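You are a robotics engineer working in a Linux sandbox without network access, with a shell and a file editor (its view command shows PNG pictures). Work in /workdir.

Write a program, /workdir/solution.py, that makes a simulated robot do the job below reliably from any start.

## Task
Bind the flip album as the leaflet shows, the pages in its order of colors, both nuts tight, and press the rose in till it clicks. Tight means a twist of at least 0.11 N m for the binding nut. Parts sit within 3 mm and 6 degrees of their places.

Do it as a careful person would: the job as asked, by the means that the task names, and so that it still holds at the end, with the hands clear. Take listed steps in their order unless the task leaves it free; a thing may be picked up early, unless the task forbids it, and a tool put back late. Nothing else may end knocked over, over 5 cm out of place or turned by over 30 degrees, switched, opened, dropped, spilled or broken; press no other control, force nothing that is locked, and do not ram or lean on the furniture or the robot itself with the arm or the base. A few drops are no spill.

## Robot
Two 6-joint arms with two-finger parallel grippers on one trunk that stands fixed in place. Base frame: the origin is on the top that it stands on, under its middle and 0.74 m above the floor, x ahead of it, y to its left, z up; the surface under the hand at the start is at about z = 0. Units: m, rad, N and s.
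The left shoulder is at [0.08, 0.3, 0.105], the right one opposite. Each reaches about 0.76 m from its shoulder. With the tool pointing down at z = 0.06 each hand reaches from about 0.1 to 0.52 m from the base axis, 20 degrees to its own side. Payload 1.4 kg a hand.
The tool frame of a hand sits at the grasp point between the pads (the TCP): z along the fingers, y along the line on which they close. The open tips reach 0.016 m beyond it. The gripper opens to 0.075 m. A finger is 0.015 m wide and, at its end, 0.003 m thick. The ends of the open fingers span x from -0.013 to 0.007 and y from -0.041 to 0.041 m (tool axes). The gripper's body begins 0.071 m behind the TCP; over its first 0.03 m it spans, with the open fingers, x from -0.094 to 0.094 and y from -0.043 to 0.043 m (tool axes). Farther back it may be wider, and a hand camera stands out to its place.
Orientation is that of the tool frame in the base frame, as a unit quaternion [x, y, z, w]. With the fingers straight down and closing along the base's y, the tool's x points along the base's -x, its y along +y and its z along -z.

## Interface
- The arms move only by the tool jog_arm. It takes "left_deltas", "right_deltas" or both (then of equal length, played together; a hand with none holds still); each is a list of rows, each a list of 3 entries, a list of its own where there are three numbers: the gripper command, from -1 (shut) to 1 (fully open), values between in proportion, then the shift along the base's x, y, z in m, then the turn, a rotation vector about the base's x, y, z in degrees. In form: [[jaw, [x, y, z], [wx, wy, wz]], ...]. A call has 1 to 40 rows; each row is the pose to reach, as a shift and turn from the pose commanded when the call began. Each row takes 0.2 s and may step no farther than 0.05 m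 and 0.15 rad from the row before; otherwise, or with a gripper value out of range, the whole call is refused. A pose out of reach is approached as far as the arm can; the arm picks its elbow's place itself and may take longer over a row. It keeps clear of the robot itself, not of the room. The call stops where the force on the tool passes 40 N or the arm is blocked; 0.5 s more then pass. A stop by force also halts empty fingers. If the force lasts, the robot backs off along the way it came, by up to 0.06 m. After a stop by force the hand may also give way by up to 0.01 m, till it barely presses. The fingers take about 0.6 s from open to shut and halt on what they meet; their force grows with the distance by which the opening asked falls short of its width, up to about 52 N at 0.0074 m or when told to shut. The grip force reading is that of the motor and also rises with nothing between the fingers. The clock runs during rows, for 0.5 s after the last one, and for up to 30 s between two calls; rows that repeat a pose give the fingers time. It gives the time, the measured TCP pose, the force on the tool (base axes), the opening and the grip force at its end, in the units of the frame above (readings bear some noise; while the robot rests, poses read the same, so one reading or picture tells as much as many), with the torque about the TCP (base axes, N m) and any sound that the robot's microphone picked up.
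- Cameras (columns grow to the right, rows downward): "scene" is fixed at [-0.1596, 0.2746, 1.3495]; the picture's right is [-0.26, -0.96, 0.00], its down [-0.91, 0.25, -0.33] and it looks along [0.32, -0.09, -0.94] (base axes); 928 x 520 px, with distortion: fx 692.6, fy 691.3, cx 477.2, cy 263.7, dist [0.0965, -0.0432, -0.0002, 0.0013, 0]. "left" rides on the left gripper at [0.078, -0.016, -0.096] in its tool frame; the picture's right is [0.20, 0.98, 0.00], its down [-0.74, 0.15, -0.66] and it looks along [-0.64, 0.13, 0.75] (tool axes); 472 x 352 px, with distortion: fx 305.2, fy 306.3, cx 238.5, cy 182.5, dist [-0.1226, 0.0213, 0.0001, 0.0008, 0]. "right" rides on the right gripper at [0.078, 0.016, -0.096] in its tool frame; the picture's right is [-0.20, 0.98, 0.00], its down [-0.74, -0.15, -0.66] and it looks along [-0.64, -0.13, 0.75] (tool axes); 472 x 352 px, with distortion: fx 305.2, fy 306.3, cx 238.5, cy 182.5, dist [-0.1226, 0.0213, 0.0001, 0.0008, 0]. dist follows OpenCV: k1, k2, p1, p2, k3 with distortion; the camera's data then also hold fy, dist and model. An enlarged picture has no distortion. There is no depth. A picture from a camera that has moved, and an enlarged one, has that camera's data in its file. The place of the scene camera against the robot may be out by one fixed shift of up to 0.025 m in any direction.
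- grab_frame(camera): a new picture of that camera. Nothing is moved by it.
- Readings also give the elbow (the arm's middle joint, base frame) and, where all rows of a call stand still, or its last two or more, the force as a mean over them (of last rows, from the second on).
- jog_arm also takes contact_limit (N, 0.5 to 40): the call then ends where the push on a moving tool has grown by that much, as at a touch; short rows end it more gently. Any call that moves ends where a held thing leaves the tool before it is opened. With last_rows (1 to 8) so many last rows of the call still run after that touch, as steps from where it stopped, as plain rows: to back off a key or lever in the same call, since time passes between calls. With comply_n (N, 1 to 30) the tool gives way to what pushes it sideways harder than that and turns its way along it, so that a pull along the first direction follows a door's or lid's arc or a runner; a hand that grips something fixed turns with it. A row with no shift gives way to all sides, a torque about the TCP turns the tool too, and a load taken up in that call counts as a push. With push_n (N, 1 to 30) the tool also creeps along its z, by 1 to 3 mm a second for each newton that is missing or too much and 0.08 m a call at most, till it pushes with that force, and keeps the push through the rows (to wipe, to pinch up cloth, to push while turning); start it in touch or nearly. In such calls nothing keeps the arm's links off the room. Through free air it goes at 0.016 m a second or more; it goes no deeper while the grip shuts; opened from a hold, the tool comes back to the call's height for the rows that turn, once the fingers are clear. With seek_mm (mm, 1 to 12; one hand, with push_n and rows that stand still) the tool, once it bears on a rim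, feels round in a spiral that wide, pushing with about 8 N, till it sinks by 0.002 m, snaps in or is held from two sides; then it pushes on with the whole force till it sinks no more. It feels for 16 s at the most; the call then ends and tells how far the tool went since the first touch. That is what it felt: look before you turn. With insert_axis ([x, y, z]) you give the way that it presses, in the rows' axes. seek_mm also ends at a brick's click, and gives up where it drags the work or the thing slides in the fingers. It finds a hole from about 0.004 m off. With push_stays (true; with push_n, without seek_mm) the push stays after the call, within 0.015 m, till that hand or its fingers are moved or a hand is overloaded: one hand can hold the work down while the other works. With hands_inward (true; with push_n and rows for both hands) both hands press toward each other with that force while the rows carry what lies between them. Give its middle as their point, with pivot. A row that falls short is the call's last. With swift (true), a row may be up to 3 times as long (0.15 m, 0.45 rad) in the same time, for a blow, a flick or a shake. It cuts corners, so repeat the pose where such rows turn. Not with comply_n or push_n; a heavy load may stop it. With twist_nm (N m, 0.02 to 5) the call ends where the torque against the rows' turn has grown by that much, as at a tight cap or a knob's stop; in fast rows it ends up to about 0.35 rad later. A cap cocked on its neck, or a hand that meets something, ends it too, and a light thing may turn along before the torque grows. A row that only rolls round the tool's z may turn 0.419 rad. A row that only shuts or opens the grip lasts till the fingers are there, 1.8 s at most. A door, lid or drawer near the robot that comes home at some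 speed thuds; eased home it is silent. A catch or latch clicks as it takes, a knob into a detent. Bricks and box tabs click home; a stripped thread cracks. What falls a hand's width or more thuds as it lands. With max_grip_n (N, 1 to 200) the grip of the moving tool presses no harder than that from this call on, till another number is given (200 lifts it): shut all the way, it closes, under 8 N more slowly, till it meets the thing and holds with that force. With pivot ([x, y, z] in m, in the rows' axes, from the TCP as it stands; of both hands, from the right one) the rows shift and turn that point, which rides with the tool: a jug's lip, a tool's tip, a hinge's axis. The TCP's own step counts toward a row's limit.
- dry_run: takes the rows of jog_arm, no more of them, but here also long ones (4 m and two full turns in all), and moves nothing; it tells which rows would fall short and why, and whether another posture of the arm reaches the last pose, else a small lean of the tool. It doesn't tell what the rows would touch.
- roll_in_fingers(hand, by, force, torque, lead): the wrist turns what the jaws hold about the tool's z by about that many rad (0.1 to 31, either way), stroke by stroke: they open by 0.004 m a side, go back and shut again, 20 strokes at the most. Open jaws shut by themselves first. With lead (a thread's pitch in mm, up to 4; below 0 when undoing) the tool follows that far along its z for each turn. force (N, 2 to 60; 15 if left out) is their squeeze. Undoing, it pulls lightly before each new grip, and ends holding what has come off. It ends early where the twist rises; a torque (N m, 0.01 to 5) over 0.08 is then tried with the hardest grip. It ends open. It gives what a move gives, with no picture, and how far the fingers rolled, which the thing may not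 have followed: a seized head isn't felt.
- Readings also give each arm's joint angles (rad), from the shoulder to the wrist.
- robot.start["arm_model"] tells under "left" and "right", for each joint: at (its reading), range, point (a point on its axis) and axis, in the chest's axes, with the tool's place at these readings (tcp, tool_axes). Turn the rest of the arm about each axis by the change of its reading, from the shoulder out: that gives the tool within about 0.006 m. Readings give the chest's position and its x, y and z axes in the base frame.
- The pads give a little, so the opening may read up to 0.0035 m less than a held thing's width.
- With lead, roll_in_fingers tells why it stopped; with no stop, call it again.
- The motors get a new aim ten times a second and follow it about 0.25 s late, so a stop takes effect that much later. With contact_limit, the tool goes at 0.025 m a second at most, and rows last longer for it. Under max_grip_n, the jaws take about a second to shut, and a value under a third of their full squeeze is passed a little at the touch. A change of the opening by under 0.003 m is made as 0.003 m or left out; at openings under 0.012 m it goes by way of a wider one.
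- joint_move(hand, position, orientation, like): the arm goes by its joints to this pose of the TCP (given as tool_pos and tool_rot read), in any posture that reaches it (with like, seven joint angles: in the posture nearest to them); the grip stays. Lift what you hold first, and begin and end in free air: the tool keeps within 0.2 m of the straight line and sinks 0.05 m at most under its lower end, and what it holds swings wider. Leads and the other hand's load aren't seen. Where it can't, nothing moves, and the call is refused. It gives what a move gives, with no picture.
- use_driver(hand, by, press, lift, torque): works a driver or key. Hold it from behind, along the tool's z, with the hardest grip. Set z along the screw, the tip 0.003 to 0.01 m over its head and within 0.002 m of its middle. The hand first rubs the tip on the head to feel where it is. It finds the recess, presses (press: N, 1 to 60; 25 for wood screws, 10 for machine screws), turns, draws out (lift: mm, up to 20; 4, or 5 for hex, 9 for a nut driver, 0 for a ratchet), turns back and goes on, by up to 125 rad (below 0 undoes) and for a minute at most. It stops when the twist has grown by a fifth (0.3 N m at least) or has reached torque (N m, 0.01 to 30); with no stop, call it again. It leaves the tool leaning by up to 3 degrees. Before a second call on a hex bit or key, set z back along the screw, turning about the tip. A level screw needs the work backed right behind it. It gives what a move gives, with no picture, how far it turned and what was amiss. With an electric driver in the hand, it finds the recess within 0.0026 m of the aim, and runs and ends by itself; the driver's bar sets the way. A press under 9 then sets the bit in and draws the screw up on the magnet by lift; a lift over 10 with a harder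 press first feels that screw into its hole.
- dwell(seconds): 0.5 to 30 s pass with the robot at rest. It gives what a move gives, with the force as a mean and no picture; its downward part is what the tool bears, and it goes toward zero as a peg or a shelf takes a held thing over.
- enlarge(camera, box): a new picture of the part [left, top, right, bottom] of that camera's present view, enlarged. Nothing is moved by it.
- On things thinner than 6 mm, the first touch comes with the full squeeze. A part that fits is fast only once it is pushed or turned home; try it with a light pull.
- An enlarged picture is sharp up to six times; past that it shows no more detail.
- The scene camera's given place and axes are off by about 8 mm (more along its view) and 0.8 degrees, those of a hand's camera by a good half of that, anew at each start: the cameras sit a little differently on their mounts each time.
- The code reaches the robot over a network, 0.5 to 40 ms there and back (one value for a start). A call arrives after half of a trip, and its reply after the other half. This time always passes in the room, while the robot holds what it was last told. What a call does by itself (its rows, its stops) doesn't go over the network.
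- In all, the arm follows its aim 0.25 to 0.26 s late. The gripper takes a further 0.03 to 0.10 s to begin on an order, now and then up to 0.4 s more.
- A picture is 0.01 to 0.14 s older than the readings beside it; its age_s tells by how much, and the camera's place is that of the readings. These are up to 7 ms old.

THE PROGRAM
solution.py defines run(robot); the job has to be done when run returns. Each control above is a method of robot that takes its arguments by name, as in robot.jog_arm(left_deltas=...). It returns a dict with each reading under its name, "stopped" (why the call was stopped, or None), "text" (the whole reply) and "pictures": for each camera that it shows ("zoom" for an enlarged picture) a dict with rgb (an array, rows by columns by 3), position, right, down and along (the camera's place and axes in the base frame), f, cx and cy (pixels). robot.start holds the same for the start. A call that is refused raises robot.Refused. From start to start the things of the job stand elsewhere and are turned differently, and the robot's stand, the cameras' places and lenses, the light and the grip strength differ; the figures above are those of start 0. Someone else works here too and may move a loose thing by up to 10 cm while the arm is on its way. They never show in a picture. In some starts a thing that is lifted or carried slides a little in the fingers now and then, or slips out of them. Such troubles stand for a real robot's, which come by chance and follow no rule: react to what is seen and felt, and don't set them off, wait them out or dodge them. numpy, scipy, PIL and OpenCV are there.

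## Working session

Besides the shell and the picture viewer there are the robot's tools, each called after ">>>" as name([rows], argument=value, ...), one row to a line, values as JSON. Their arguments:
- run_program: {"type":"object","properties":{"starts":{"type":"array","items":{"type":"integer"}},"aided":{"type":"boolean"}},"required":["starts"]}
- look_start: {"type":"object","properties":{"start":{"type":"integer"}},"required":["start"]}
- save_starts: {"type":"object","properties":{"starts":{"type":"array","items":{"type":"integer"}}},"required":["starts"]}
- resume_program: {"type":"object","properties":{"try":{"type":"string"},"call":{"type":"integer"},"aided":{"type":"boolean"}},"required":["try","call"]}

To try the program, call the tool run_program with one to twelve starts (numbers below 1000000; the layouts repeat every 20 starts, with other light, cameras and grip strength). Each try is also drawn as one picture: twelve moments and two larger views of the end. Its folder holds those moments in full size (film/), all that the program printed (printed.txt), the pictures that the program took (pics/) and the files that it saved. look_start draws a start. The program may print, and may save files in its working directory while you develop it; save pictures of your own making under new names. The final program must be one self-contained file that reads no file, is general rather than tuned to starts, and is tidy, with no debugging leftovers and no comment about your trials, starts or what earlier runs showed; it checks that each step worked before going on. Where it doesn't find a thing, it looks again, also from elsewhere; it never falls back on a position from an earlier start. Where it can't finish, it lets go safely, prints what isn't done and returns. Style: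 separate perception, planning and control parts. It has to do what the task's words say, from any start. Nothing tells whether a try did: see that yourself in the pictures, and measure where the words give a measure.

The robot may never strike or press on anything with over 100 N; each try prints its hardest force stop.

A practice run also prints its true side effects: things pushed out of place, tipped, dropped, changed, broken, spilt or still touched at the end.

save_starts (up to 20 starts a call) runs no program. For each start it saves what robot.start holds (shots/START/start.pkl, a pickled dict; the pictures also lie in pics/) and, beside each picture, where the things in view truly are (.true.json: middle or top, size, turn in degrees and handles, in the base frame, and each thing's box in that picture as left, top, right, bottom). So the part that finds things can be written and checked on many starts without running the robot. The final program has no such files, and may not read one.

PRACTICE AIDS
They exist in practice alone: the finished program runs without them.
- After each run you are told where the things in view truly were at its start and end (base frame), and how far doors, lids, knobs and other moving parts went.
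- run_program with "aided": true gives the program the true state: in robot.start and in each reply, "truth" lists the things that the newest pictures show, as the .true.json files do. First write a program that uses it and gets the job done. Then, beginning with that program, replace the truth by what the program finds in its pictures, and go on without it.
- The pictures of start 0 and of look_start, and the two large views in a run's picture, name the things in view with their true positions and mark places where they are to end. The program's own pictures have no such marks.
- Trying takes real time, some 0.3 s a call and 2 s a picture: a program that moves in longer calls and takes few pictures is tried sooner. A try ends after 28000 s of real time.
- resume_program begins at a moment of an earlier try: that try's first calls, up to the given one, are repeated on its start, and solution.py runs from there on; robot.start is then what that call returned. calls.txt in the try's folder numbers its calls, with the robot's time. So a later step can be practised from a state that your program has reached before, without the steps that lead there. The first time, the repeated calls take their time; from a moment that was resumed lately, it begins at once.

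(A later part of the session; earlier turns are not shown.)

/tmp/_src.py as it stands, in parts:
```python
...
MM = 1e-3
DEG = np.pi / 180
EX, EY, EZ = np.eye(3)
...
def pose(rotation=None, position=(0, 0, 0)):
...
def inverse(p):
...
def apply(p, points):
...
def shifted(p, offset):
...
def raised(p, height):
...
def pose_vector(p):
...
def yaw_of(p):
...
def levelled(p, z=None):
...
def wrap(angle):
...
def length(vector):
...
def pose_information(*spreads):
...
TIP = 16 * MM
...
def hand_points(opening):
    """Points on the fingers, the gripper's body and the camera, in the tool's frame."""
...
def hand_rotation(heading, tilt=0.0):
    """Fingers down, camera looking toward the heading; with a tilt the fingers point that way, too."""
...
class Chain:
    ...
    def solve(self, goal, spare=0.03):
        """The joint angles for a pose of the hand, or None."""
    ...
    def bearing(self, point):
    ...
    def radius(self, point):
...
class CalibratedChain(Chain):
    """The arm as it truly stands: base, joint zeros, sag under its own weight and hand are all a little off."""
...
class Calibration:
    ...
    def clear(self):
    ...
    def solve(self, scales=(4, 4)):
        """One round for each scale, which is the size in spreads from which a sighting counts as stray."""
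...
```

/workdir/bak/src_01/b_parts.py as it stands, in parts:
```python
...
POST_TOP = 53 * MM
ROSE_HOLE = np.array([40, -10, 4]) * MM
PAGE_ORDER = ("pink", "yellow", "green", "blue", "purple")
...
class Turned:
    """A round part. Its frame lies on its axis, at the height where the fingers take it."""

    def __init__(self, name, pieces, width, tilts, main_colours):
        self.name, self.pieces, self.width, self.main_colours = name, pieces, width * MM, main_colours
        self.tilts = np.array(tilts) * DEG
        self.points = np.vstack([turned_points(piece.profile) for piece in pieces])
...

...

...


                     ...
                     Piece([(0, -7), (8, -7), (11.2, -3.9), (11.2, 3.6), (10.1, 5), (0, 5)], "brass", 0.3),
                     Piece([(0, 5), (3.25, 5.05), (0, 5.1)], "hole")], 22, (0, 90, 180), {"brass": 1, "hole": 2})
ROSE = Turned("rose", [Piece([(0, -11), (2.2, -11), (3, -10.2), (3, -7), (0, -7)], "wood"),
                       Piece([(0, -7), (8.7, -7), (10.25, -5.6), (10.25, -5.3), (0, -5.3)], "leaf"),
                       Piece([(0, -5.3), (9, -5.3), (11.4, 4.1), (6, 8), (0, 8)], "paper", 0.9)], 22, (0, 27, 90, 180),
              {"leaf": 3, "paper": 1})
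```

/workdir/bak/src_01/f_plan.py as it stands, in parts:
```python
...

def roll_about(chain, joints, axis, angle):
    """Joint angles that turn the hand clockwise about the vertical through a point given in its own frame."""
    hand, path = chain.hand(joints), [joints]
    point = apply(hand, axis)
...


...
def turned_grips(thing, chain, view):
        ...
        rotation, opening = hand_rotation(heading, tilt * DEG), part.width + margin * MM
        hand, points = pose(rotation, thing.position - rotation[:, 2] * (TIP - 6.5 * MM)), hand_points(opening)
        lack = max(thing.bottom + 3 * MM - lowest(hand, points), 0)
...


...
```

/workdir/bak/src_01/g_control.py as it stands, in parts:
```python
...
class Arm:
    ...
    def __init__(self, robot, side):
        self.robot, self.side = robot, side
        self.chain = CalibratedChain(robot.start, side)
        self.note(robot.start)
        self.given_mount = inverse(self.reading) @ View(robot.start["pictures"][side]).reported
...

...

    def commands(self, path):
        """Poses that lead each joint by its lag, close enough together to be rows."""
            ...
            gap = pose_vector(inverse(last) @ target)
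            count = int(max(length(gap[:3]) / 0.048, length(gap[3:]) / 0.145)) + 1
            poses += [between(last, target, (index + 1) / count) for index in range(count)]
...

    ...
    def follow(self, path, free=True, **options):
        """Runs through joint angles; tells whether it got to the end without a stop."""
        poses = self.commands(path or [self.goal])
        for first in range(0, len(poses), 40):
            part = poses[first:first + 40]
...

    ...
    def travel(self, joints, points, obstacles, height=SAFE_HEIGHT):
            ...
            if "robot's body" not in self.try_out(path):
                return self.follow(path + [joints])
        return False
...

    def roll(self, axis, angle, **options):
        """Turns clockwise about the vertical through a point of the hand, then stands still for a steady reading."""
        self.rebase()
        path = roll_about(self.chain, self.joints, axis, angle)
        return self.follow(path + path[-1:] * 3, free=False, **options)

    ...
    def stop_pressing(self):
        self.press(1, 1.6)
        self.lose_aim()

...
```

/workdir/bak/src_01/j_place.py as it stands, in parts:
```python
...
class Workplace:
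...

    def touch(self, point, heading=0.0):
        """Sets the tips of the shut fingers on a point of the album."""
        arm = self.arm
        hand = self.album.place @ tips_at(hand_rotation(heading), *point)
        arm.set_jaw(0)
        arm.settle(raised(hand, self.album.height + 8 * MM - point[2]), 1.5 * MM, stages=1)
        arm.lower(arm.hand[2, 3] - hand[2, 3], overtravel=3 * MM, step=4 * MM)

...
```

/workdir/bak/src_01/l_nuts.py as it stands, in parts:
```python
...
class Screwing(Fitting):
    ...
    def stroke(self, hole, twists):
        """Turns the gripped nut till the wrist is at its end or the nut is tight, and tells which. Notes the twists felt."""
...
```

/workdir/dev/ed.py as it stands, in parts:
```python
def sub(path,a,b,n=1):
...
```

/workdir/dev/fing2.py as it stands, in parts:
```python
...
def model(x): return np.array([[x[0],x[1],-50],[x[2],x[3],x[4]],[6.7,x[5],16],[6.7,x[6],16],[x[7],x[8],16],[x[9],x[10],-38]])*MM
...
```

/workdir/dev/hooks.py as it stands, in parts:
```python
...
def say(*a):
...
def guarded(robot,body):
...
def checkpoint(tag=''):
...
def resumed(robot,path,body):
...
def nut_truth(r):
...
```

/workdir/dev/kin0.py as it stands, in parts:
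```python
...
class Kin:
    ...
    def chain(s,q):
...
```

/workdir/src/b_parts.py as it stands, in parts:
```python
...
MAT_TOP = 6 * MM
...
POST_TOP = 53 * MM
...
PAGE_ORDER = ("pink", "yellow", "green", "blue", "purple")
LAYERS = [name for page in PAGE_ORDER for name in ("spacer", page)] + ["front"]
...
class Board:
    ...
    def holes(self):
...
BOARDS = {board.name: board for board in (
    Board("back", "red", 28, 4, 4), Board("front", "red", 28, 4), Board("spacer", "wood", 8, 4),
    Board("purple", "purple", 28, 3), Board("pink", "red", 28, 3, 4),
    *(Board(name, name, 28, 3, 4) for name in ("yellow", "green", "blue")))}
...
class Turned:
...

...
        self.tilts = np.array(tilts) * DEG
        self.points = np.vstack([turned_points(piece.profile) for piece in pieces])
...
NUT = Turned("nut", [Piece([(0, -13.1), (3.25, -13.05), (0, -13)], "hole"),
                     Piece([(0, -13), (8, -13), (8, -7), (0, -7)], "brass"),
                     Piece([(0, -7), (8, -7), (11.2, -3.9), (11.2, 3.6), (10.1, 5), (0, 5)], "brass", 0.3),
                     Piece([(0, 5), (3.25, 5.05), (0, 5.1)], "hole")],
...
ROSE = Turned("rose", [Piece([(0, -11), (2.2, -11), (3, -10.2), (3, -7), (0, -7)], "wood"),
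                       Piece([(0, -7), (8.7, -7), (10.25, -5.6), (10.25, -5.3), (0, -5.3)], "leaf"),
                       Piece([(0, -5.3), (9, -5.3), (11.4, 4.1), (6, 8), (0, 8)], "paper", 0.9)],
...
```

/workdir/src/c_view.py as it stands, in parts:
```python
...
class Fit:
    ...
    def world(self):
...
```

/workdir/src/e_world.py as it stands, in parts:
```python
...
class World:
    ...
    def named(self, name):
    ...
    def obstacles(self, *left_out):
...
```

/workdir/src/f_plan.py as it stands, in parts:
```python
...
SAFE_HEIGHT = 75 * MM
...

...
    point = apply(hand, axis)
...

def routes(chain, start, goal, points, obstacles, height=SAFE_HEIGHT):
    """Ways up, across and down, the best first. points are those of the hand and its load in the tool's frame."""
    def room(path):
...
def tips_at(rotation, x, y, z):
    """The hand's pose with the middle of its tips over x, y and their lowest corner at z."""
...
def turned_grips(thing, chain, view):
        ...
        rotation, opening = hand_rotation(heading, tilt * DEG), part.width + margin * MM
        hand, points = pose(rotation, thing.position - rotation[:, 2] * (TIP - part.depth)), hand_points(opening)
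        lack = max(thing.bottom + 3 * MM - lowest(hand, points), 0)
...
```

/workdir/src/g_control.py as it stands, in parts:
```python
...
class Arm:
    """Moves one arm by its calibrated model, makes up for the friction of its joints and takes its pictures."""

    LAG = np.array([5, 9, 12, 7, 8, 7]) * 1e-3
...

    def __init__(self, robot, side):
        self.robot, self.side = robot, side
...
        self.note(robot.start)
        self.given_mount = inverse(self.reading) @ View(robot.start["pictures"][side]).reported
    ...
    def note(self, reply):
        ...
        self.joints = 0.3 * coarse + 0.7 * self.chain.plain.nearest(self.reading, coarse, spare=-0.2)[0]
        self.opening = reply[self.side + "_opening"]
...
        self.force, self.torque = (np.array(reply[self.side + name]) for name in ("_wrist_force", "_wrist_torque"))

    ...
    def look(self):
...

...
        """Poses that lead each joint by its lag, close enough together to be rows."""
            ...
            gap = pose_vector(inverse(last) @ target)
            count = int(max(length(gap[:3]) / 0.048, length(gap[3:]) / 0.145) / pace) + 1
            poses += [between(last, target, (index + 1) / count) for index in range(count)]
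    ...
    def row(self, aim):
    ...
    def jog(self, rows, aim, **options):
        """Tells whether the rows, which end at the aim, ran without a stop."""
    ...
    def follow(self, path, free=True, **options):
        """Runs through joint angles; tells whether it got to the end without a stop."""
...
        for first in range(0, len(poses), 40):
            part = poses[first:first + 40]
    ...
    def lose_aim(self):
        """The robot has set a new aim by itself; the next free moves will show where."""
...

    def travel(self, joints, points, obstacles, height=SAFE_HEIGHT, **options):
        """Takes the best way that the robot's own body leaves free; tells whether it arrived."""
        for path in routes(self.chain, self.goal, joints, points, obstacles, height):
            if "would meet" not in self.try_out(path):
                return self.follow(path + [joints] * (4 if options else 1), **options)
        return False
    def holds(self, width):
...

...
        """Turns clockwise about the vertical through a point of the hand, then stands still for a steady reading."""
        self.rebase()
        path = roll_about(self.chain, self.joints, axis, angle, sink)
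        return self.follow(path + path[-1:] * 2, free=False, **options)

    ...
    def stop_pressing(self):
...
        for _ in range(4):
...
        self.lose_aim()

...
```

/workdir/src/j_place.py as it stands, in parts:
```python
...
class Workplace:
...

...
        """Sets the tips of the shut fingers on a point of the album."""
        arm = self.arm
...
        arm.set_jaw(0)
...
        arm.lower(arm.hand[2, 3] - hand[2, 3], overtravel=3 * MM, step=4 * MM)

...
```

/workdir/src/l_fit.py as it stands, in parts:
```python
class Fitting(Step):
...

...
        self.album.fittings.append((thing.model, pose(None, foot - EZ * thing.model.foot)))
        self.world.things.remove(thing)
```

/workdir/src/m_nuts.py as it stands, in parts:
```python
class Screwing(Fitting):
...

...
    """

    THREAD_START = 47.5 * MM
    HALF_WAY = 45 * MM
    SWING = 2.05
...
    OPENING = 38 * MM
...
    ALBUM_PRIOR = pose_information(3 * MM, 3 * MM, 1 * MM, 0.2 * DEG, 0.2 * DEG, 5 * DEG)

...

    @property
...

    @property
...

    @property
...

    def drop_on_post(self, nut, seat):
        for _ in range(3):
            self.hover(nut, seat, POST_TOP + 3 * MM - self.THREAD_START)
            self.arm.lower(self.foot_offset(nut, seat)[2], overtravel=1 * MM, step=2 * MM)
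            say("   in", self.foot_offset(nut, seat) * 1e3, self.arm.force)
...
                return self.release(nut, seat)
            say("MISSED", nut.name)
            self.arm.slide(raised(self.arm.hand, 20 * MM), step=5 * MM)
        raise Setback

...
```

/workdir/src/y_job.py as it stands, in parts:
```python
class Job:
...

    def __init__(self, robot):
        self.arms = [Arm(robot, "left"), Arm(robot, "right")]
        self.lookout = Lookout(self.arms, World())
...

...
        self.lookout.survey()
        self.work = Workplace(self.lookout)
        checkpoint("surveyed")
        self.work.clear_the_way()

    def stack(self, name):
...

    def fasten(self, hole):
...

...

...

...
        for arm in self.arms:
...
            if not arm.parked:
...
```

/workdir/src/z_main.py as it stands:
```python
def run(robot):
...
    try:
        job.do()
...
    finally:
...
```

```bash
cd /workdir && python3 - <<'E'
import sys;sys.path.insert(0,'dev')
from ed import sub
s=open('src/l_nuts.py').read()
head=s[:s.index('class Screwing')]
open('src/l_fit.py','w').write(head)
import os;os.remove('src/l_nuts.py')
sub('src/l_fit.py','''        self.album.fittings.append((thing.model, pose(None, foot - EZ * thing.model.foot)))
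        self.world.things.remove(thing)
''','''
    def book(self, thing, foot):
        """From now on the part counts as one with the album."""
        self.album.fittings.append((thing.model, pose(None, foot - EZ * thing.model.foot)))
        self.world.things.remove(thing)
''')
open('src/m_nuts.py','w').write('''class Screwing(Fitting):
    """Puts a nut on a post and screws it down, stroke by stroke.

    Toward the end of the thread the hand presses on the nut, so that the light album cannot turn along.
    """

    THREAD_START = 47.5 * MM
    HALF_WAY = 45 * MM
    SWING = 2.05
    FREE_STROKES = 6
    OPENING = 38 * MM
    TIGHT = 0.11
    ALBUM_PRIOR = pose_information(3 * MM, 3 * MM, 1 * MM, 0.2 * DEG, 0.2 * DEG, 5 * DEG)

    def __init__(self, work, hole):
        super().__init__(work)
        self.hole, self.idle_torques, self.twists, self.short_steps = hole, [], [0.0], 0

    @property
    def head(self):
        return apply(self.album.place, self.hole + EZ * (self.HALF_WAY - NUT.foot))

    @property
    def stroke_start(self):
        return pose(hand_rotation(self.arm.chain.bearing(self.head) + self.SWING), self.head + EZ * (TIP - 5 * MM))

    @property
    def swing_left(self):
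        return wrap(yaw_of(self.arm.hand) - np.pi - self.arm.chain.bearing(self.head)) + self.SWING

    def drop_on_post(self, nut, seat):
        for _ in range(3):
            self.hover(nut, seat, POST_TOP + 3 * MM - self.THREAD_START)
            self.arm.lower(self.foot_offset(nut, seat)[2], overtravel=1 * MM, step=2 * MM)
            say("   in", self.foot_offset(nut, seat) * 1e3, self.arm.force)
            if self.foot_offset(nut, seat)[2] < 3 * MM:
                return self.release(nut, seat)
            say("MISSED", nut.name)
            self.arm.slide(raised(self.arm.hand, 20 * MM), step=5 * MM)
        raise Setback

    def take_nut(self, force):
        """Winds the wrist back, looks where the album lies and grips the nut. Gives its axis in the hand's frame, or None."""
        arm, album = self.arm, self.album
        joints = arm.chain.solve(raised(self.stroke_start, 22 * MM))
        arm.jaw = self.OPENING
        if joints is None or not arm.travel(joints, hand_points(arm.jaw), self.world.obstacles(album), height=0.07, swift=True):
            return None
        view = arm.look()
        fit = album.fit(view, inverse(view.camera) @ album.place, (10, 7, 5, 3, 2), information=self.ALBUM_PRIOR)
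        say("album", fit.share, fit.count, pose_vector(inverse(album.place) @ fit.world), nut_truth(arm.robot))
        if fit.share < 0.6 or fit.spread > 1.0 * MM:
            return None
        album.place = levelled(fit.world, MAT_TOP)
        if not arm.settle(raised(self.stroke_start, 13 * MM), 2 * MM, stages=1, run_up=5 * MM):
            return None
        arm.lower(arm.hand[2, 3] - self.stroke_start[2, 3], overtravel=1.5 * MM)
        say("   off", pose_vector(inverse(self.stroke_start) @ arm.hand))
        checkpoint("stroke")
        arm.set_jaw(0, force)
        return apply(inverse(arm.hand), self.head) * (1, 0, 1) if arm.holds(NUT.width) else None

    def is_tight(self):
        """By the twists of the last steps: well above the mark, or above it so long that something slips."""
        return ((self.twists[-1] > 1.8 * self.TIGHT and self.twists[-2] > self.TIGHT)
                or min(self.twists[-7:]) > 1.2 * self.TIGHT)

    def turn_pressing(self, axis):
        """One stroke in steps, which get short where the twist rises."""
        arm, height = self.arm, self.arm.hand[2, 3]
        while self.swing_left > 0.12 and height - arm.hand[2, 3] < 9 * MM and not self.is_tight():
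            push = 26 if self.short_steps else 22
            if arm.force[2] < 0.7 * push:
                arm.press(push, 1.0)
            if self.short_steps:
                arm.roll(axis, 0.15, push_n=push)
            elif arm.roll(axis, min(self.swing_left, 1.38), push_n=push, twist_nm=0.15):
                self.idle_torques.append(arm.torque[2])
            else:
                self.short_steps = 4
                continue
            self.twists.append(arm.torque[2] - np.median(self.idle_torques + [0.06, 0.06]))
            self.short_steps = 3 if self.twists[-1] > 0.08 else max(self.short_steps - 1, 0)
            say("   roll", self.swing_left, "tw", arm.torque[2], self.twists[-1], arm.force, arm.opening, (arm.hand[2, 3] - height) * 1e3,
                (arm.look(), nut_truth(arm.robot))[1] if self.short_steps else "")
        arm.stop_pressing()
        say("   eased", arm.force, (arm.hand[2, 3] - height) * 1e3)

    def screw_down(self):
        arm, strokes = self.arm, 0
        for _ in range(20):
            free = strokes < self.FREE_STROKES
            axis = self.take_nut(25 if free else 200)
            if axis is not None:
                strokes += 1
                if free:
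                    arm.roll(axis, self.swing_left, sink=8 * MM, swift=True)
                else:
                    self.turn_pressing(axis)
            arm.set_jaw(self.OPENING)
            say("   open", arm.force, (arm.hand[2, 3] - self.stroke_start[2, 3]) * 1e3)
            arm.slide(raised(arm.hand, max(self.stroke_start[2, 3] + 22 * MM - arm.hand[2, 3], 0)))
            if self.is_tight():
                return
            if axis is None:
                self.work.find_album()
                self.work.set_up()
        raise Unfinished("the nut does not get tight")

    def fasten(self):
        nut = min(self.world.named("nut"), key=lambda nut: self.arm.chain.radius(nut.position))
        self.bring(nut, self.hole + EZ * self.THREAD_START, self.drop_on_post)
        self.book(nut, self.hole + EZ * self.HALF_WAY)
        checkpoint("nut on")
        self.screw_down()


class Decorating(Fitting):
    """Sets the rose into its hole in the front cover and presses it home."""

    @property
    def has_clicked(self):
        return any(word in sound for sound in self.arm.sounds for word in ("snap", "click"))

    def press(self, steps):
        for force, options in steps:
            if not self.has_clicked:
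                self.arm.press(force, 1.4, **options)
                say("   press", force, options, self.arm.force, self.arm.hand[2, 3] * 1e3, self.arm.sounds)
        self.arm.stop_pressing()

    def insert(self, rose, seat):
        self.hover(rose, seat, 7 * MM)
        self.arm.sounds.clear()
        self.arm.lower(self.foot_offset(rose, seat)[2] - 1.5 * MM, overtravel=0, step=1.5 * MM)
        say("   in", self.foot_offset(rose, seat) * 1e3, self.arm.force)
        self.press([(7, {}), (12, {}), (16, {"seek_mm": 3})])
        self.release(rose, seat)

    def press_on_top(self, foot):
        top = foot + EZ * (ROSE.top - ROSE.foot + 2 * MM)
        self.work.touch(top)
        self.press([(force, {}) for force in (8, 12, 16, 20, 25, 30)])
        self.arm.slide(raised(self.arm.hand, 25 * MM))

    def decorate(self):
        rose, foot = self.world.named("rose")[0], apply(self.album.layers[-1][1], ROSE_HOLE)
        for _ in range(4):
            self.bring(rose, foot, self.insert)
            if not self.has_clicked:
                self.press_on_top(foot)
            if self.has_clicked and self.is_seated(rose, foot):
                return self.book(rose, foot)
            rose.lost = True
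        raise Unfinished("the rose does not click in")


''')
sub('src/b_parts.py','ROSE_HOLE = np.array([40, -10, 4]) * MM','ROSE_HOLE = np.array([40, -10, 0]) * MM')
sub('src/b_parts.py','''    """A round part. Its frame lies on its axis, at the height where the fingers take it."""

    def __init__(self, name, pieces, width, tilts, main_colours):
        self.name, self.pieces, self.width, self.main_colours = name, pieces, width * MM, main_colours
''','''    """A round part. Its frame lies on its axis at its waist; the finger tips reach a depth beyond that."""

    def __init__(self, name, pieces, width, depth, tilts, main_colours):
        self.name, self.pieces, self.main_colours = name, pieces, main_colours
        self.width, self.depth = width * MM, depth * MM
''')
sub('src/b_parts.py','"hole")], 22, (0, 90, 180), {"brass": 1, "hole": 2})','"hole")],\n             22, 6.5, (0, 90, 180), {"brass": 1, "hole": 2})')
sub('src/b_parts.py','''0.9)], 22, (0, 27, 90, 180),
              {"leaf": 3, "paper": 1})
''','''0.9)],
              22, 3.0, (0, 27, 90, 180), {"leaf": 3, "paper": 1})


''')
sub('src/f_plan.py','(TIP - 6.5 * MM))','(TIP - part.depth))')
sub('src/f_plan.py','''def roll_about(chain, joints, axis, angle):
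    """Joint angles that turn the hand clockwise about the vertical through a point given in its own frame."""
    hand, path = chain.hand(joints), [joints]''','''def roll_about(chain, joints, axis, angle, sink):
    """Joint angles that turn the hand, a little lower, clockwise about the vertical through a point of its own frame."""
    hand, path = raised(chain.hand(joints), -sink), [joints]''')
sub('src/g_control.py','''    def roll(self, axis, angle, **options):''','''    def roll(self, axis, angle, sink=0.0, **options):''')
sub('src/g_control.py','roll_about(self.chain, self.joints, axis, angle)','roll_about(self.chain, self.joints, axis, angle, sink)')
sub('src/g_control.py','path + path[-1:] * 3, free=False','path + path[-1:] * 2, free=False')
sub('src/g_control.py','''        self.press(1, 1.6)
        self.lose_aim()''','''        """Takes the aim back along the force on the hand till that is gone."""
        for _ in range(4):
            if length(self.force) > 2.5:
                aim = shifted(self.aim, self.force * self.GIVE)
                self.jog([self.row(aim)] * 2, aim)
        self.lose_aim()''')
sub('src/g_control.py','''    LAG = np.array([5, 9, 12, 7, 8, 7]) * 1e-3
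''','''    LAG = np.array([5, 9, 12, 7, 8, 7]) * 1e-3
    GIVE = 0.9 * MM
''')
sub('src/g_control.py','''        self.chain = CalibratedChain(robot.start, side)
''','''        self.chain, self.sounds = CalibratedChain(robot.start, side), []
''')
sub('src/g_control.py','''        self.opening = reply[self.side + "_opening"]
''','''        self.opening = reply[self.side + "_opening"]
        self.sounds += [str(reply["heard"])] if reply.get("heard") else []
''')
sub('src/g_control.py','''    def commands(self, path):''','''    def commands(self, path, pace=1):''')
sub('src/g_control.py','''length(gap[3:]) / 0.145)) + 1''','''length(gap[3:]) / 0.145) / pace) + 1''')
sub('src/g_control.py','''        poses = self.commands(path or [self.goal])
''','''        pace = 2 if options.get("swift") else 1
        poses = self.commands(path[::-pace][::-1] or [self.goal], pace)
''')
sub('src/g_control.py','''obstacles, height=SAFE_HEIGHT):
        """Takes''','''obstacles, height=SAFE_HEIGHT, **options):
        """Takes''')
sub('src/g_control.py','self.follow(path + [joints])','self.follow(path + [joints] * (4 if options else 1), **options)')
sub('src/j_place.py','''    def touch(self, point, heading=0.0):
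        """Sets the tips of the shut fingers on a point of the album."""
        arm = self.arm
        hand = self.album.place @ tips_at(hand_rotation(heading), *point)
        arm.set_jaw(0)
        arm.settle(raised(hand, self.album.height + 8 * MM - point[2]), 1.5 * MM, stages=1)
''','''    def touch(self, point):
        """Sets the tips of the shut fingers on a point of the album."""
        arm = self.arm
        hand = self.album.place @ tips_at(hand_rotation(0), *point)
        above = raised(hand, max(self.album.height - point[2], 0) + 8 * MM)
        arm.set_jaw(0)
        arm.slide(raised(above, 15 * MM), step=15 * MM)
        arm.settle(above, 1.0 * MM, stages=1)
''')
open('src/y_job.py','w').write('''class Job:
    """The steps in their order, and what is left of them."""

    def __init__(self, robot):
        self.arms = [Arm(robot, "left"), Arm(robot, "right")]
        self.lookout = Lookout(self.arms, World())
        self.work = None
        self.steps = ([("find the parts", self.prepare, ())]
                      + [(f"stack the {name}" + " page" * (name in PAGE_ORDER) + " cover" * (name == "front"), self.stack, (name,))
                         for name in LAYERS]
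                      + [("tighten a nut", self.fasten, (hole,)) for hole in BOARDS["back"].holes()]
                      + [("press the rose in", self.decorate, ())])

    def prepare(self):
        self.lookout.survey()
        self.work = Workplace(self.lookout)
        checkpoint("surveyed")
        self.work.clear_the_way()

    def stack(self, name):
        Stacking(self.work).stack(name)

    def fasten(self, hole):
        Screwing(self.work, hole).fasten()

    def decorate(self):
        Decorating(self.work).decorate()

    def do(self):
        while self.steps:
            title, step, arguments = self.steps[0]
            checkpoint(title)
            step(*arguments)
            self.steps.pop(0)

    def withdraw(self):
        """Sets down whatever a hand still holds, and takes both hands away."""
        for arm in self.arms:
            if arm.held is not None:
                arm.lower(arm.hand[2, 3] - TIP, overtravel=0, step=5 * MM, contact_limit=6)
            if not arm.parked:
                arm.stop_pressing()
                arm.set_jaw(arm.opening + 12 * MM)
                arm.slide(raised(arm.hand, max(0.11 - arm.hand[2, 3], 0)), lever=0.03)
                self.lookout.park(arm)


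''')
open('src/z_main.py','w').write('''def run(robot):
    job = Job(robot)
    try:
        job.do()
        print("The album is bound, both nuts are tight and the rose has clicked in.")
    except (Unfinished, robot.Refused) as trouble:
        print(f"Stopped: {trouble}. Not done: " + ", ".join(title for title, _, _ in job.steps) + ".")
    finally:
        job.withdraw()
''')
E
cat > dev/m1.py <<'E'
def body(job):
    try: job.do();print('DONE');say('DONE')
    finally:
        try:
            if job.work and job.work.album.fittings: say('final',nut_truth(job.work.arm.robot))
        finally: job.withdraw()
def run(robot):
    guarded(robot,body)
E
cat > dev/n6.py <<'E'
def body(job):
    for a in job.arms: a.sounds=[]
    w=job.work;s=Screwing(w,w.album.model.holes()[0]);s.FREE_STROKES=0;w.arm.slide(raised(w.arm.hand,.02))
    s.screw_down();checkpoint('tight')
    Screwing(w,w.album.model.holes()[1]).fasten();checkpoint('tight')
    Decorating(w).decorate();say('final',nut_truth(w.arm.robot));job.withdraw()
def run(robot): resumed(robot,'/workdir/runs/036_start12/state_926.pkl',body)
E
dev/build.sh dev/m1.py; python3 dev/lint.py; ls runs/036_start12 | tr '\n' ' '
```

```text
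2468 solution.py
unknown attrs ['ModuleType', 'Pickler', 'Unpickler', 'WeakSet', 'as_matrix', 'as_rotvec', 'dry_run', 'enlarge', 'flush', 'format_exc', 'from_matrix', 'from_quat', 'grab_frame', 'islice', 'jog_arm', 'lru_cache', 'modules', 'product', 'write']
unused ['resumed', 'run', 'persistent_id', 'persistent_load', 'PICS']
calls.txt film film.png jogs.pkl log.txt pics printed.txt record.pkl solution.py state_1033.pkl state_1115.pkl state_1209.pkl state_1303.pkl state_718.pkl state_782.pkl state_789.pkl state_804.pkl state_822.pkl state_842.pkl state_857.pkl state_872.pkl state_889.pkl state_907.pkl state_926.pkl state_943.pkl 
```

```bash
cd /workdir && ls && wc -l src/* && ls runs | tail -5 && cat dev/build.sh && cat dev/m1.py && cat dev/hooks.py
```

```text
__pycache__
bak
dev
old
pics
runs
shots
solution.py
src
start0
v
   128 src/a_geometry.py
   151 src/b_parts.py
   146 src/b_robot.py
   234 src/c_view.py
   125 src/d_boards.py
   146 src/d_turned.py
    63 src/e_calibration.py
   174 src/e_world.py
   208 src/f_plan.py
   181 src/g_control.py
   172 src/h_look.py
   205 src/i_handle.py
   110 src/j_place.py
    75 src/k_stack.py
    56 src/l_fit.py
   157 src/m_nuts.py
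    47 src/y_job.py
     9 src/z_main.py
  2387 total
034_start12
035_start12
036_start12
037_start12
038_start12
#!/bin/bash
cd /workdir; if [ -z "$1" ]; then cat src/[a-z]_*.py > solution.py; else cat src/[a-y]_*.py dev/hooks.py $1 > solution.py; fi; python3 -m py_compile solution.py && wc -l solution.py
def body(job):
    try: job.do();print('DONE');say('DONE')
    finally:
        try:
            if job.work and job.work.album.fittings: say('final',nut_truth(job.work.arm.robot))
        finally: job.withdraw()
def run(robot):
    guarded(robot,body)
import pickle, traceback, time, os
LOG=open('log.txt','w');PICS=[0]
def fmt(x):
    if isinstance(x,np.ndarray):
        if x.shape==(6,) and getattr(fmt,'pose',True) and np.abs(x[:3]).max()<.05: return '(%.1f %.1f %.1f | %.1f %.1f %.1f)'%(*x[:3]*1e3,*x[3:]/DEG)
        return '['+' '.join('%.4g'%round(v,4 if np.abs(x).max()<.7 else 1) for v in x.ravel())+']'
    if isinstance(x,(float,np.floating)): return '%.4g'%x
    return str(x)
def say(*a):
    LOG.write('c%d '%CALLS[0]+' '.join(fmt(x) for x in a)+'\n');LOG.flush()
JOB=[None];CALLS=[0];KEEP=[False];RECORD=[];JOGS=[]
class Spy:
    def __init__(s,robot): s._r=robot;s.start=robot.start;s.Refused=robot.Refused;s.truth={}
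    def __getattr__(s,name):
        f=getattr(s._r,name)
        def g(**k):
            r=f(**k);CALLS[0]+=1
            if name=='dry_run':
                if 'every row is in reach' not in r['text']: say('   dry',r['text'][:330].replace('\n',' '))
                return r
            if name not in('grab_frame','enlarge'): JOGS.append((CALLS[0],name,k,{a:b for a,b in r.items() if a not in('pictures','truth','text')}))
            extra={a:b for a,b in r.items() if a not in s.start and a not in('taken','truth') and 'times;' not in a and 'allow' not in a and 'mean' not in a}
            if r['stopped'] or extra: say('!!',name,r['stopped'],str(extra)[:400])
            if 'truth' in r and r.get('pictures'): s.truth=r['truth']
            return r
        return g
_look=Arm.adopt
def look(self,v):
    v=_look(self,v);v.call=CALLS[0];RECORD.append(dict(call=CALLS[0],jpg=cv2.imencode('.png',v.rgb)[1] if KEEP[0] else None,lens=(v.focal,v.centre,v.dist),side=self.side,joints=v.joints,opening=v.opening,camera=v.camera,mount=self.mount,errors=self.chain.errors,held=self.held,fits=[],truth=self.robot.truth));v.record=RECORD[-1];return v
Arm.adopt=look
_fit=Thing.fit
def fit(self,view,*a,**k):
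    f=_fit(self,view,*a,**k);m=f.matches
    view.record['fits'].append(dict(name=type(self).__name__+':'+self.model.name,px=view.pixels(apply(f.seen,m.points)),good=f.good,expected=m.expected,seen=f.seen,start=a[0],share=f.share,hidden=None));return f
Thing.fit=fit
_ft=fit_turned
def fit_turned(view,part,point,known=()):
    f=_ft(view,part,point,known);m=f.matches
    view.record['fits'].append(dict(name=part.name,px=view.pixels(apply(f.seen,m.points)),good=f.good,expected=m.expected,seen=f.seen,start=point,share=f.share,hidden=None));return f
def guarded(robot,body):
    job=JOB[0]=Job(Spy(robot))
    try: body(job)
    except Exception:
        t=traceback.format_exc();say(t);print(t[-300:])
    pickle.dump(RECORD,open('record.pkl','wb'));pickle.dump(({a:b for a,b in robot.start.items() if a not in('pictures','truth')},JOGS),open('jogs.pkl','wb'))
    return job
import sys,types,io,base64,zlib
_m=types.ModuleType('sol');sys.modules['sol']=_m
for _k,_v in list(globals().items()):
    if isinstance(_v,type) and _v.__module__ in('<run_path>','__main__','builtins') and _k[0].isupper():
        try: _v.__module__='sol';setattr(_m,_k,_v)
        except TypeError: pass
def _models():
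    d=dict(BOARDS);d.update({k:globals()[k] for k in('NUT','ROSE') if k in globals()});return d
class _P(pickle.Pickler):
    def persistent_id(s,o):
        if isinstance(o,Spy): return 'robot'
        if isinstance(o,weakref.WeakSet): return 'weak'
        if isinstance(o,(View,Fit)): return 'none'
        for k,v in _models().items():
            if o is v: return k
class _U(pickle.Unpickler):
    def persistent_load(s,k): return {'robot':s.spy,'weak':weakref.WeakSet(),'none':None,**_models()}[k]
def checkpoint(tag=''):
    with open('state_%d.pkl'%CALLS[0],'wb') as f: _P(f).dump(JOB[0])
    say('== checkpoint',tag)
def resumed(robot,path,body):
    spy=Spy(robot);u=_U(open(path,'rb'));u.spy=spy;job=JOB[0]=u.load();CALLS[0]=int(path.split('_')[-1][:-4])
    try: body(job)
    except Exception:
        t=traceback.format_exc();say(t);print(t[-200:])
    pickle.dump(RECORD,open('record.pkl','wb'));pickle.dump(({a:b for a,b in robot.start.items() if a not in('pictures','truth')},JOGS),open('jogs.pkl','wb'))
    return job
def nut_truth(r):
    B=[t for t in r.truth if t['name']=='back cover']
    if not B: return ''
    B=B[0];s='album %s %d t%d'%(B['centre'][:2],B['yaw'],B['tilt'])
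    for t in sorted(r.truth,key=lambda t:-t['centre'][0]):
        if t['name'] in('binding nut','paper rose') and t['foot_top_z'][0]>.04:
            d=turn(-EZ*B['yaw']*DEG)@(np.array(t['centre'])-B['centre'])*1e3
            s+=' | %s (%.0f %.0f) z%.0f rel %d t%d'%(t['name'][-4:],d[0],d[1],t['foot_top_z'][0]*1e3,(t['yaw']-B['yaw'])%360,t['tilt'])
    return s
```

```bash
cd /workdir && cat src/m_nuts.py src/y_job.py src/z_main.py
```

```text
class Screwing(Fitting):
    """Puts a nut on a post and screws it down, stroke by stroke.

    Toward the end of the thread the hand presses on the nut, so that the light album cannot turn along.
    """

    THREAD_START = 47.5 * MM
    HALF_WAY = 45 * MM
    SWING = 2.05
    FREE_STROKES = 6
    OPENING = 38 * MM
    TIGHT = 0.11
    ALBUM_PRIOR = pose_information(3 * MM, 3 * MM, 1 * MM, 0.2 * DEG, 0.2 * DEG, 5 * DEG)

    def __init__(self, work, hole):
        super().__init__(work)
        self.hole, self.idle_torques, self.twists, self.short_steps = hole, [], [0.0], 0

    @property
    def head(self):
        return apply(self.album.place, self.hole + EZ * (self.HALF_WAY - NUT.foot))

    @property
    def stroke_start(self):
        return pose(hand_rotation(self.arm.chain.bearing(self.head) + self.SWING), self.head + EZ * (TIP - 5 * MM))

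    @property
    def swing_left(self):
        return wrap(yaw_of(self.arm.hand) - np.pi - self.arm.chain.bearing(self.head)) + self.SWING

    def drop_on_post(self, nut, seat):
        for _ in range(3):
            self.hover(nut, seat, POST_TOP + 3 * MM - self.THREAD_START)
            self.arm.lower(self.foot_offset(nut, seat)[2], overtravel=1 * MM, step=2 * MM)
            say("   in", self.foot_offset(nut, seat) * 1e3, self.arm.force)
            if self.foot_offset(nut, seat)[2] < 3 * MM:
                return self.release(nut, seat)
            say("MISSED", nut.name)
            self.arm.slide(raised(self.arm.hand, 20 * MM), step=5 * MM)
        raise Setback

    def take_nut(self, force):
        """Winds the wrist back, looks where the album lies and grips the nut. Gives its axis in the hand's frame, or None."""
        arm, album = self.arm, self.album
        joints = arm.chain.solve(raised(self.stroke_start, 22 * MM))
        arm.jaw = self.OPENING
        if joints is None or not arm.travel(joints, hand_points(arm.jaw), self.world.obstacles(album), height=0.07, swift=True):
            return None
        view = arm.look()
        fit = album.fit(view, inverse(view.camera) @ album.place, (10, 7, 5, 3, 2), information=self.ALBUM_PRIOR)
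        say("album", fit.share, fit.count, pose_vector(inverse(album.place) @ fit.world), nut_truth(arm.robot))
        if fit.share < 0.6 or fit.spread > 1.0 * MM:
            return None
        album.place = levelled(fit.world, MAT_TOP)
        if not arm.settle(raised(self.stroke_start, 13 * MM), 2 * MM, stages=1, run_up=5 * MM):
            return None
        arm.lower(arm.hand[2, 3] - self.stroke_start[2, 3], overtravel=1.5 * MM)
        say("   off", pose_vector(inverse(self.stroke_start) @ arm.hand))
        checkpoint("stroke")
        arm.set_jaw(0, force)
        return apply(inverse(arm.hand), self.head) * (1, 0, 1) if arm.holds(NUT.width) else None

    def is_tight(self):
        """By the twists of the last steps: well above the mark, or above it so long that something slips."""
        return ((self.twists[-1] > 1.8 * self.TIGHT and self.twists[-2] > self.TIGHT)
                or min(self.twists[-7:]) > 1.2 * self.TIGHT)

    def turn_pressing(self, axis):
        """One stroke in steps, which get short where the twist rises."""
        arm, height = self.arm, self.arm.hand[2, 3]
        while self.swing_left > 0.12 and height - arm.hand[2, 3] < 9 * MM and not self.is_tight():
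            push = 26 if self.short_steps else 22
            if arm.force[2] < 0.7 * push:
                arm.press(push, 1.0)
            if self.short_steps:
                arm.roll(axis, 0.15, push_n=push)
            elif arm.roll(axis, min(self.swing_left, 1.38), push_n=push, twist_nm=0.15):
                self.idle_torques.append(arm.torque[2])
            else:
                self.short_steps = 4
                continue
            self.twists.append(arm.torque[2] - np.median(self.idle_torques + [0.06, 0.06]))
            self.short_steps = 3 if self.twists[-1] > 0.08 else max(self.short_steps - 1, 0)
            say("   roll", self.swing_left, "tw", arm.torque[2], self.twists[-1], arm.force, arm.opening, (arm.hand[2, 3] - height) * 1e3,
                (arm.look(), nut_truth(arm.robot))[1] if self.short_steps else "")
        arm.stop_pressing()
        say("   eased", arm.force, (arm.hand[2, 3] - height) * 1e3)

    def screw_down(self):
        arm, strokes = self.arm, 0
        for _ in range(20):
            free = strokes < self.FREE_STROKES
            axis = self.take_nut(25 if free else 200)
            if axis is not None:
                strokes += 1
                if free:
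                    arm.roll(axis, self.swing_left, sink=8 * MM, swift=True)
                else:
                    self.turn_pressing(axis)
            arm.set_jaw(self.OPENING)
            say("   open", arm.force, (arm.hand[2, 3] - self.stroke_start[2, 3]) * 1e3)
            arm.slide(raised(arm.hand, max(self.stroke_start[2, 3] + 22 * MM - arm.hand[2, 3], 0)))
            if self.is_tight():
                return
            if axis is None:
                self.work.find_album()
                self.work.set_up()
        raise Unfinished("the nut does not get tight")

    def fasten(self):
        nut = min(self.world.named("nut"), key=lambda nut: self.arm.chain.radius(nut.position))
        self.bring(nut, self.hole + EZ * self.THREAD_START, self.drop_on_post)
        self.book(nut, self.hole + EZ * self.HALF_WAY)
        checkpoint("nut on")
        self.screw_down()


class Decorating(Fitting):
    """Sets the rose into its hole in the front cover and presses it home."""

    @property
    def has_clicked(self):
        return any(word in sound for sound in self.arm.sounds for word in ("snap", "click"))

    def press(self, steps):
        for force, options in steps:
            if not self.has_clicked:
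                self.arm.press(force, 1.4, **options)
                say("   press", force, options, self.arm.force, self.arm.hand[2, 3] * 1e3, self.arm.sounds)
        self.arm.stop_pressing()

    def insert(self, rose, seat):
        self.hover(rose, seat, 7 * MM)
        self.arm.sounds.clear()
        self.arm.lower(self.foot_offset(rose, seat)[2] - 1.5 * MM, overtravel=0, step=1.5 * MM)
        say("   in", self.foot_offset(rose, seat) * 1e3, self.arm.force)
        self.press([(7, {}), (12, {}), (16, {"seek_mm": 3})])
        self.release(rose, seat)

    def press_on_top(self, foot):
        top = foot + EZ * (ROSE.top - ROSE.foot + 2 * MM)
        self.work.touch(top)
        self.press([(force, {}) for force in (8, 12, 16, 20, 25, 30)])
        self.arm.slide(raised(self.arm.hand, 25 * MM))

    def decorate(self):
        rose, foot = self.world.named("rose")[0], apply(self.album.layers[-1][1], ROSE_HOLE)
        for _ in range(4):
            self.bring(rose, foot, self.insert)
            if not self.has_clicked:
                self.press_on_top(foot)
            if self.has_clicked and self.is_seated(rose, foot):
                return self.book(rose, foot)
            rose.lost = True
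        raise Unfinished("the rose does not click in")


class Job:
    """The steps in their order, and what is left of them."""

    def __init__(self, robot):
        self.arms = [Arm(robot, "left"), Arm(robot, "right")]
        self.lookout = Lookout(self.arms, World())
        self.work = None
        self.steps = ([("find the parts", self.prepare, ())]
                      + [(f"stack the {name}" + " page" * (name in PAGE_ORDER) + " cover" * (name == "front"), self.stack, (name,))
                         for name in LAYERS]
                      + [("tighten a nut", self.fasten, (hole,)) for hole in BOARDS["back"].holes()]
                      + [("press the rose in", self.decorate, ())])

    def prepare(self):
        self.lookout.survey()
        self.work = Workplace(self.lookout)
        checkpoint("surveyed")
        self.work.clear_the_way()

    def stack(self, name):
        Stacking(self.work).stack(name)

    def fasten(self, hole):
        Screwing(self.work, hole).fasten()

    def decorate(self):
        Decorating(self.work).decorate()

    def do(self):
        while self.steps:
            title, step, arguments = self.steps[0]
            checkpoint(title)
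            step(*arguments)
            self.steps.pop(0)

    def withdraw(self):
        """Sets down whatever a hand still holds, and takes both hands away."""
        for arm in self.arms:
            if arm.held is not None:
                arm.lower(arm.hand[2, 3] - TIP, overtravel=0, step=5 * MM, contact_limit=6)
            if not arm.parked:
                arm.stop_pressing()
                arm.set_jaw(arm.opening + 12 * MM)
                arm.slide(raised(arm.hand, max(0.11 - arm.hand[2, 3], 0)), lever=0.03)
                self.lookout.park(arm)


def run(robot):
    job = Job(robot)
    try:
        job.do()
        print("The album is bound, both nuts are tight and the rose has clicked in.")
    except (Unfinished, robot.Refused) as trouble:
        print(f"Stopped: {trouble}. Not done: " + ", ".join(title for title, _, _ in job.steps) + ".")
    finally:
        job.withdraw()
```

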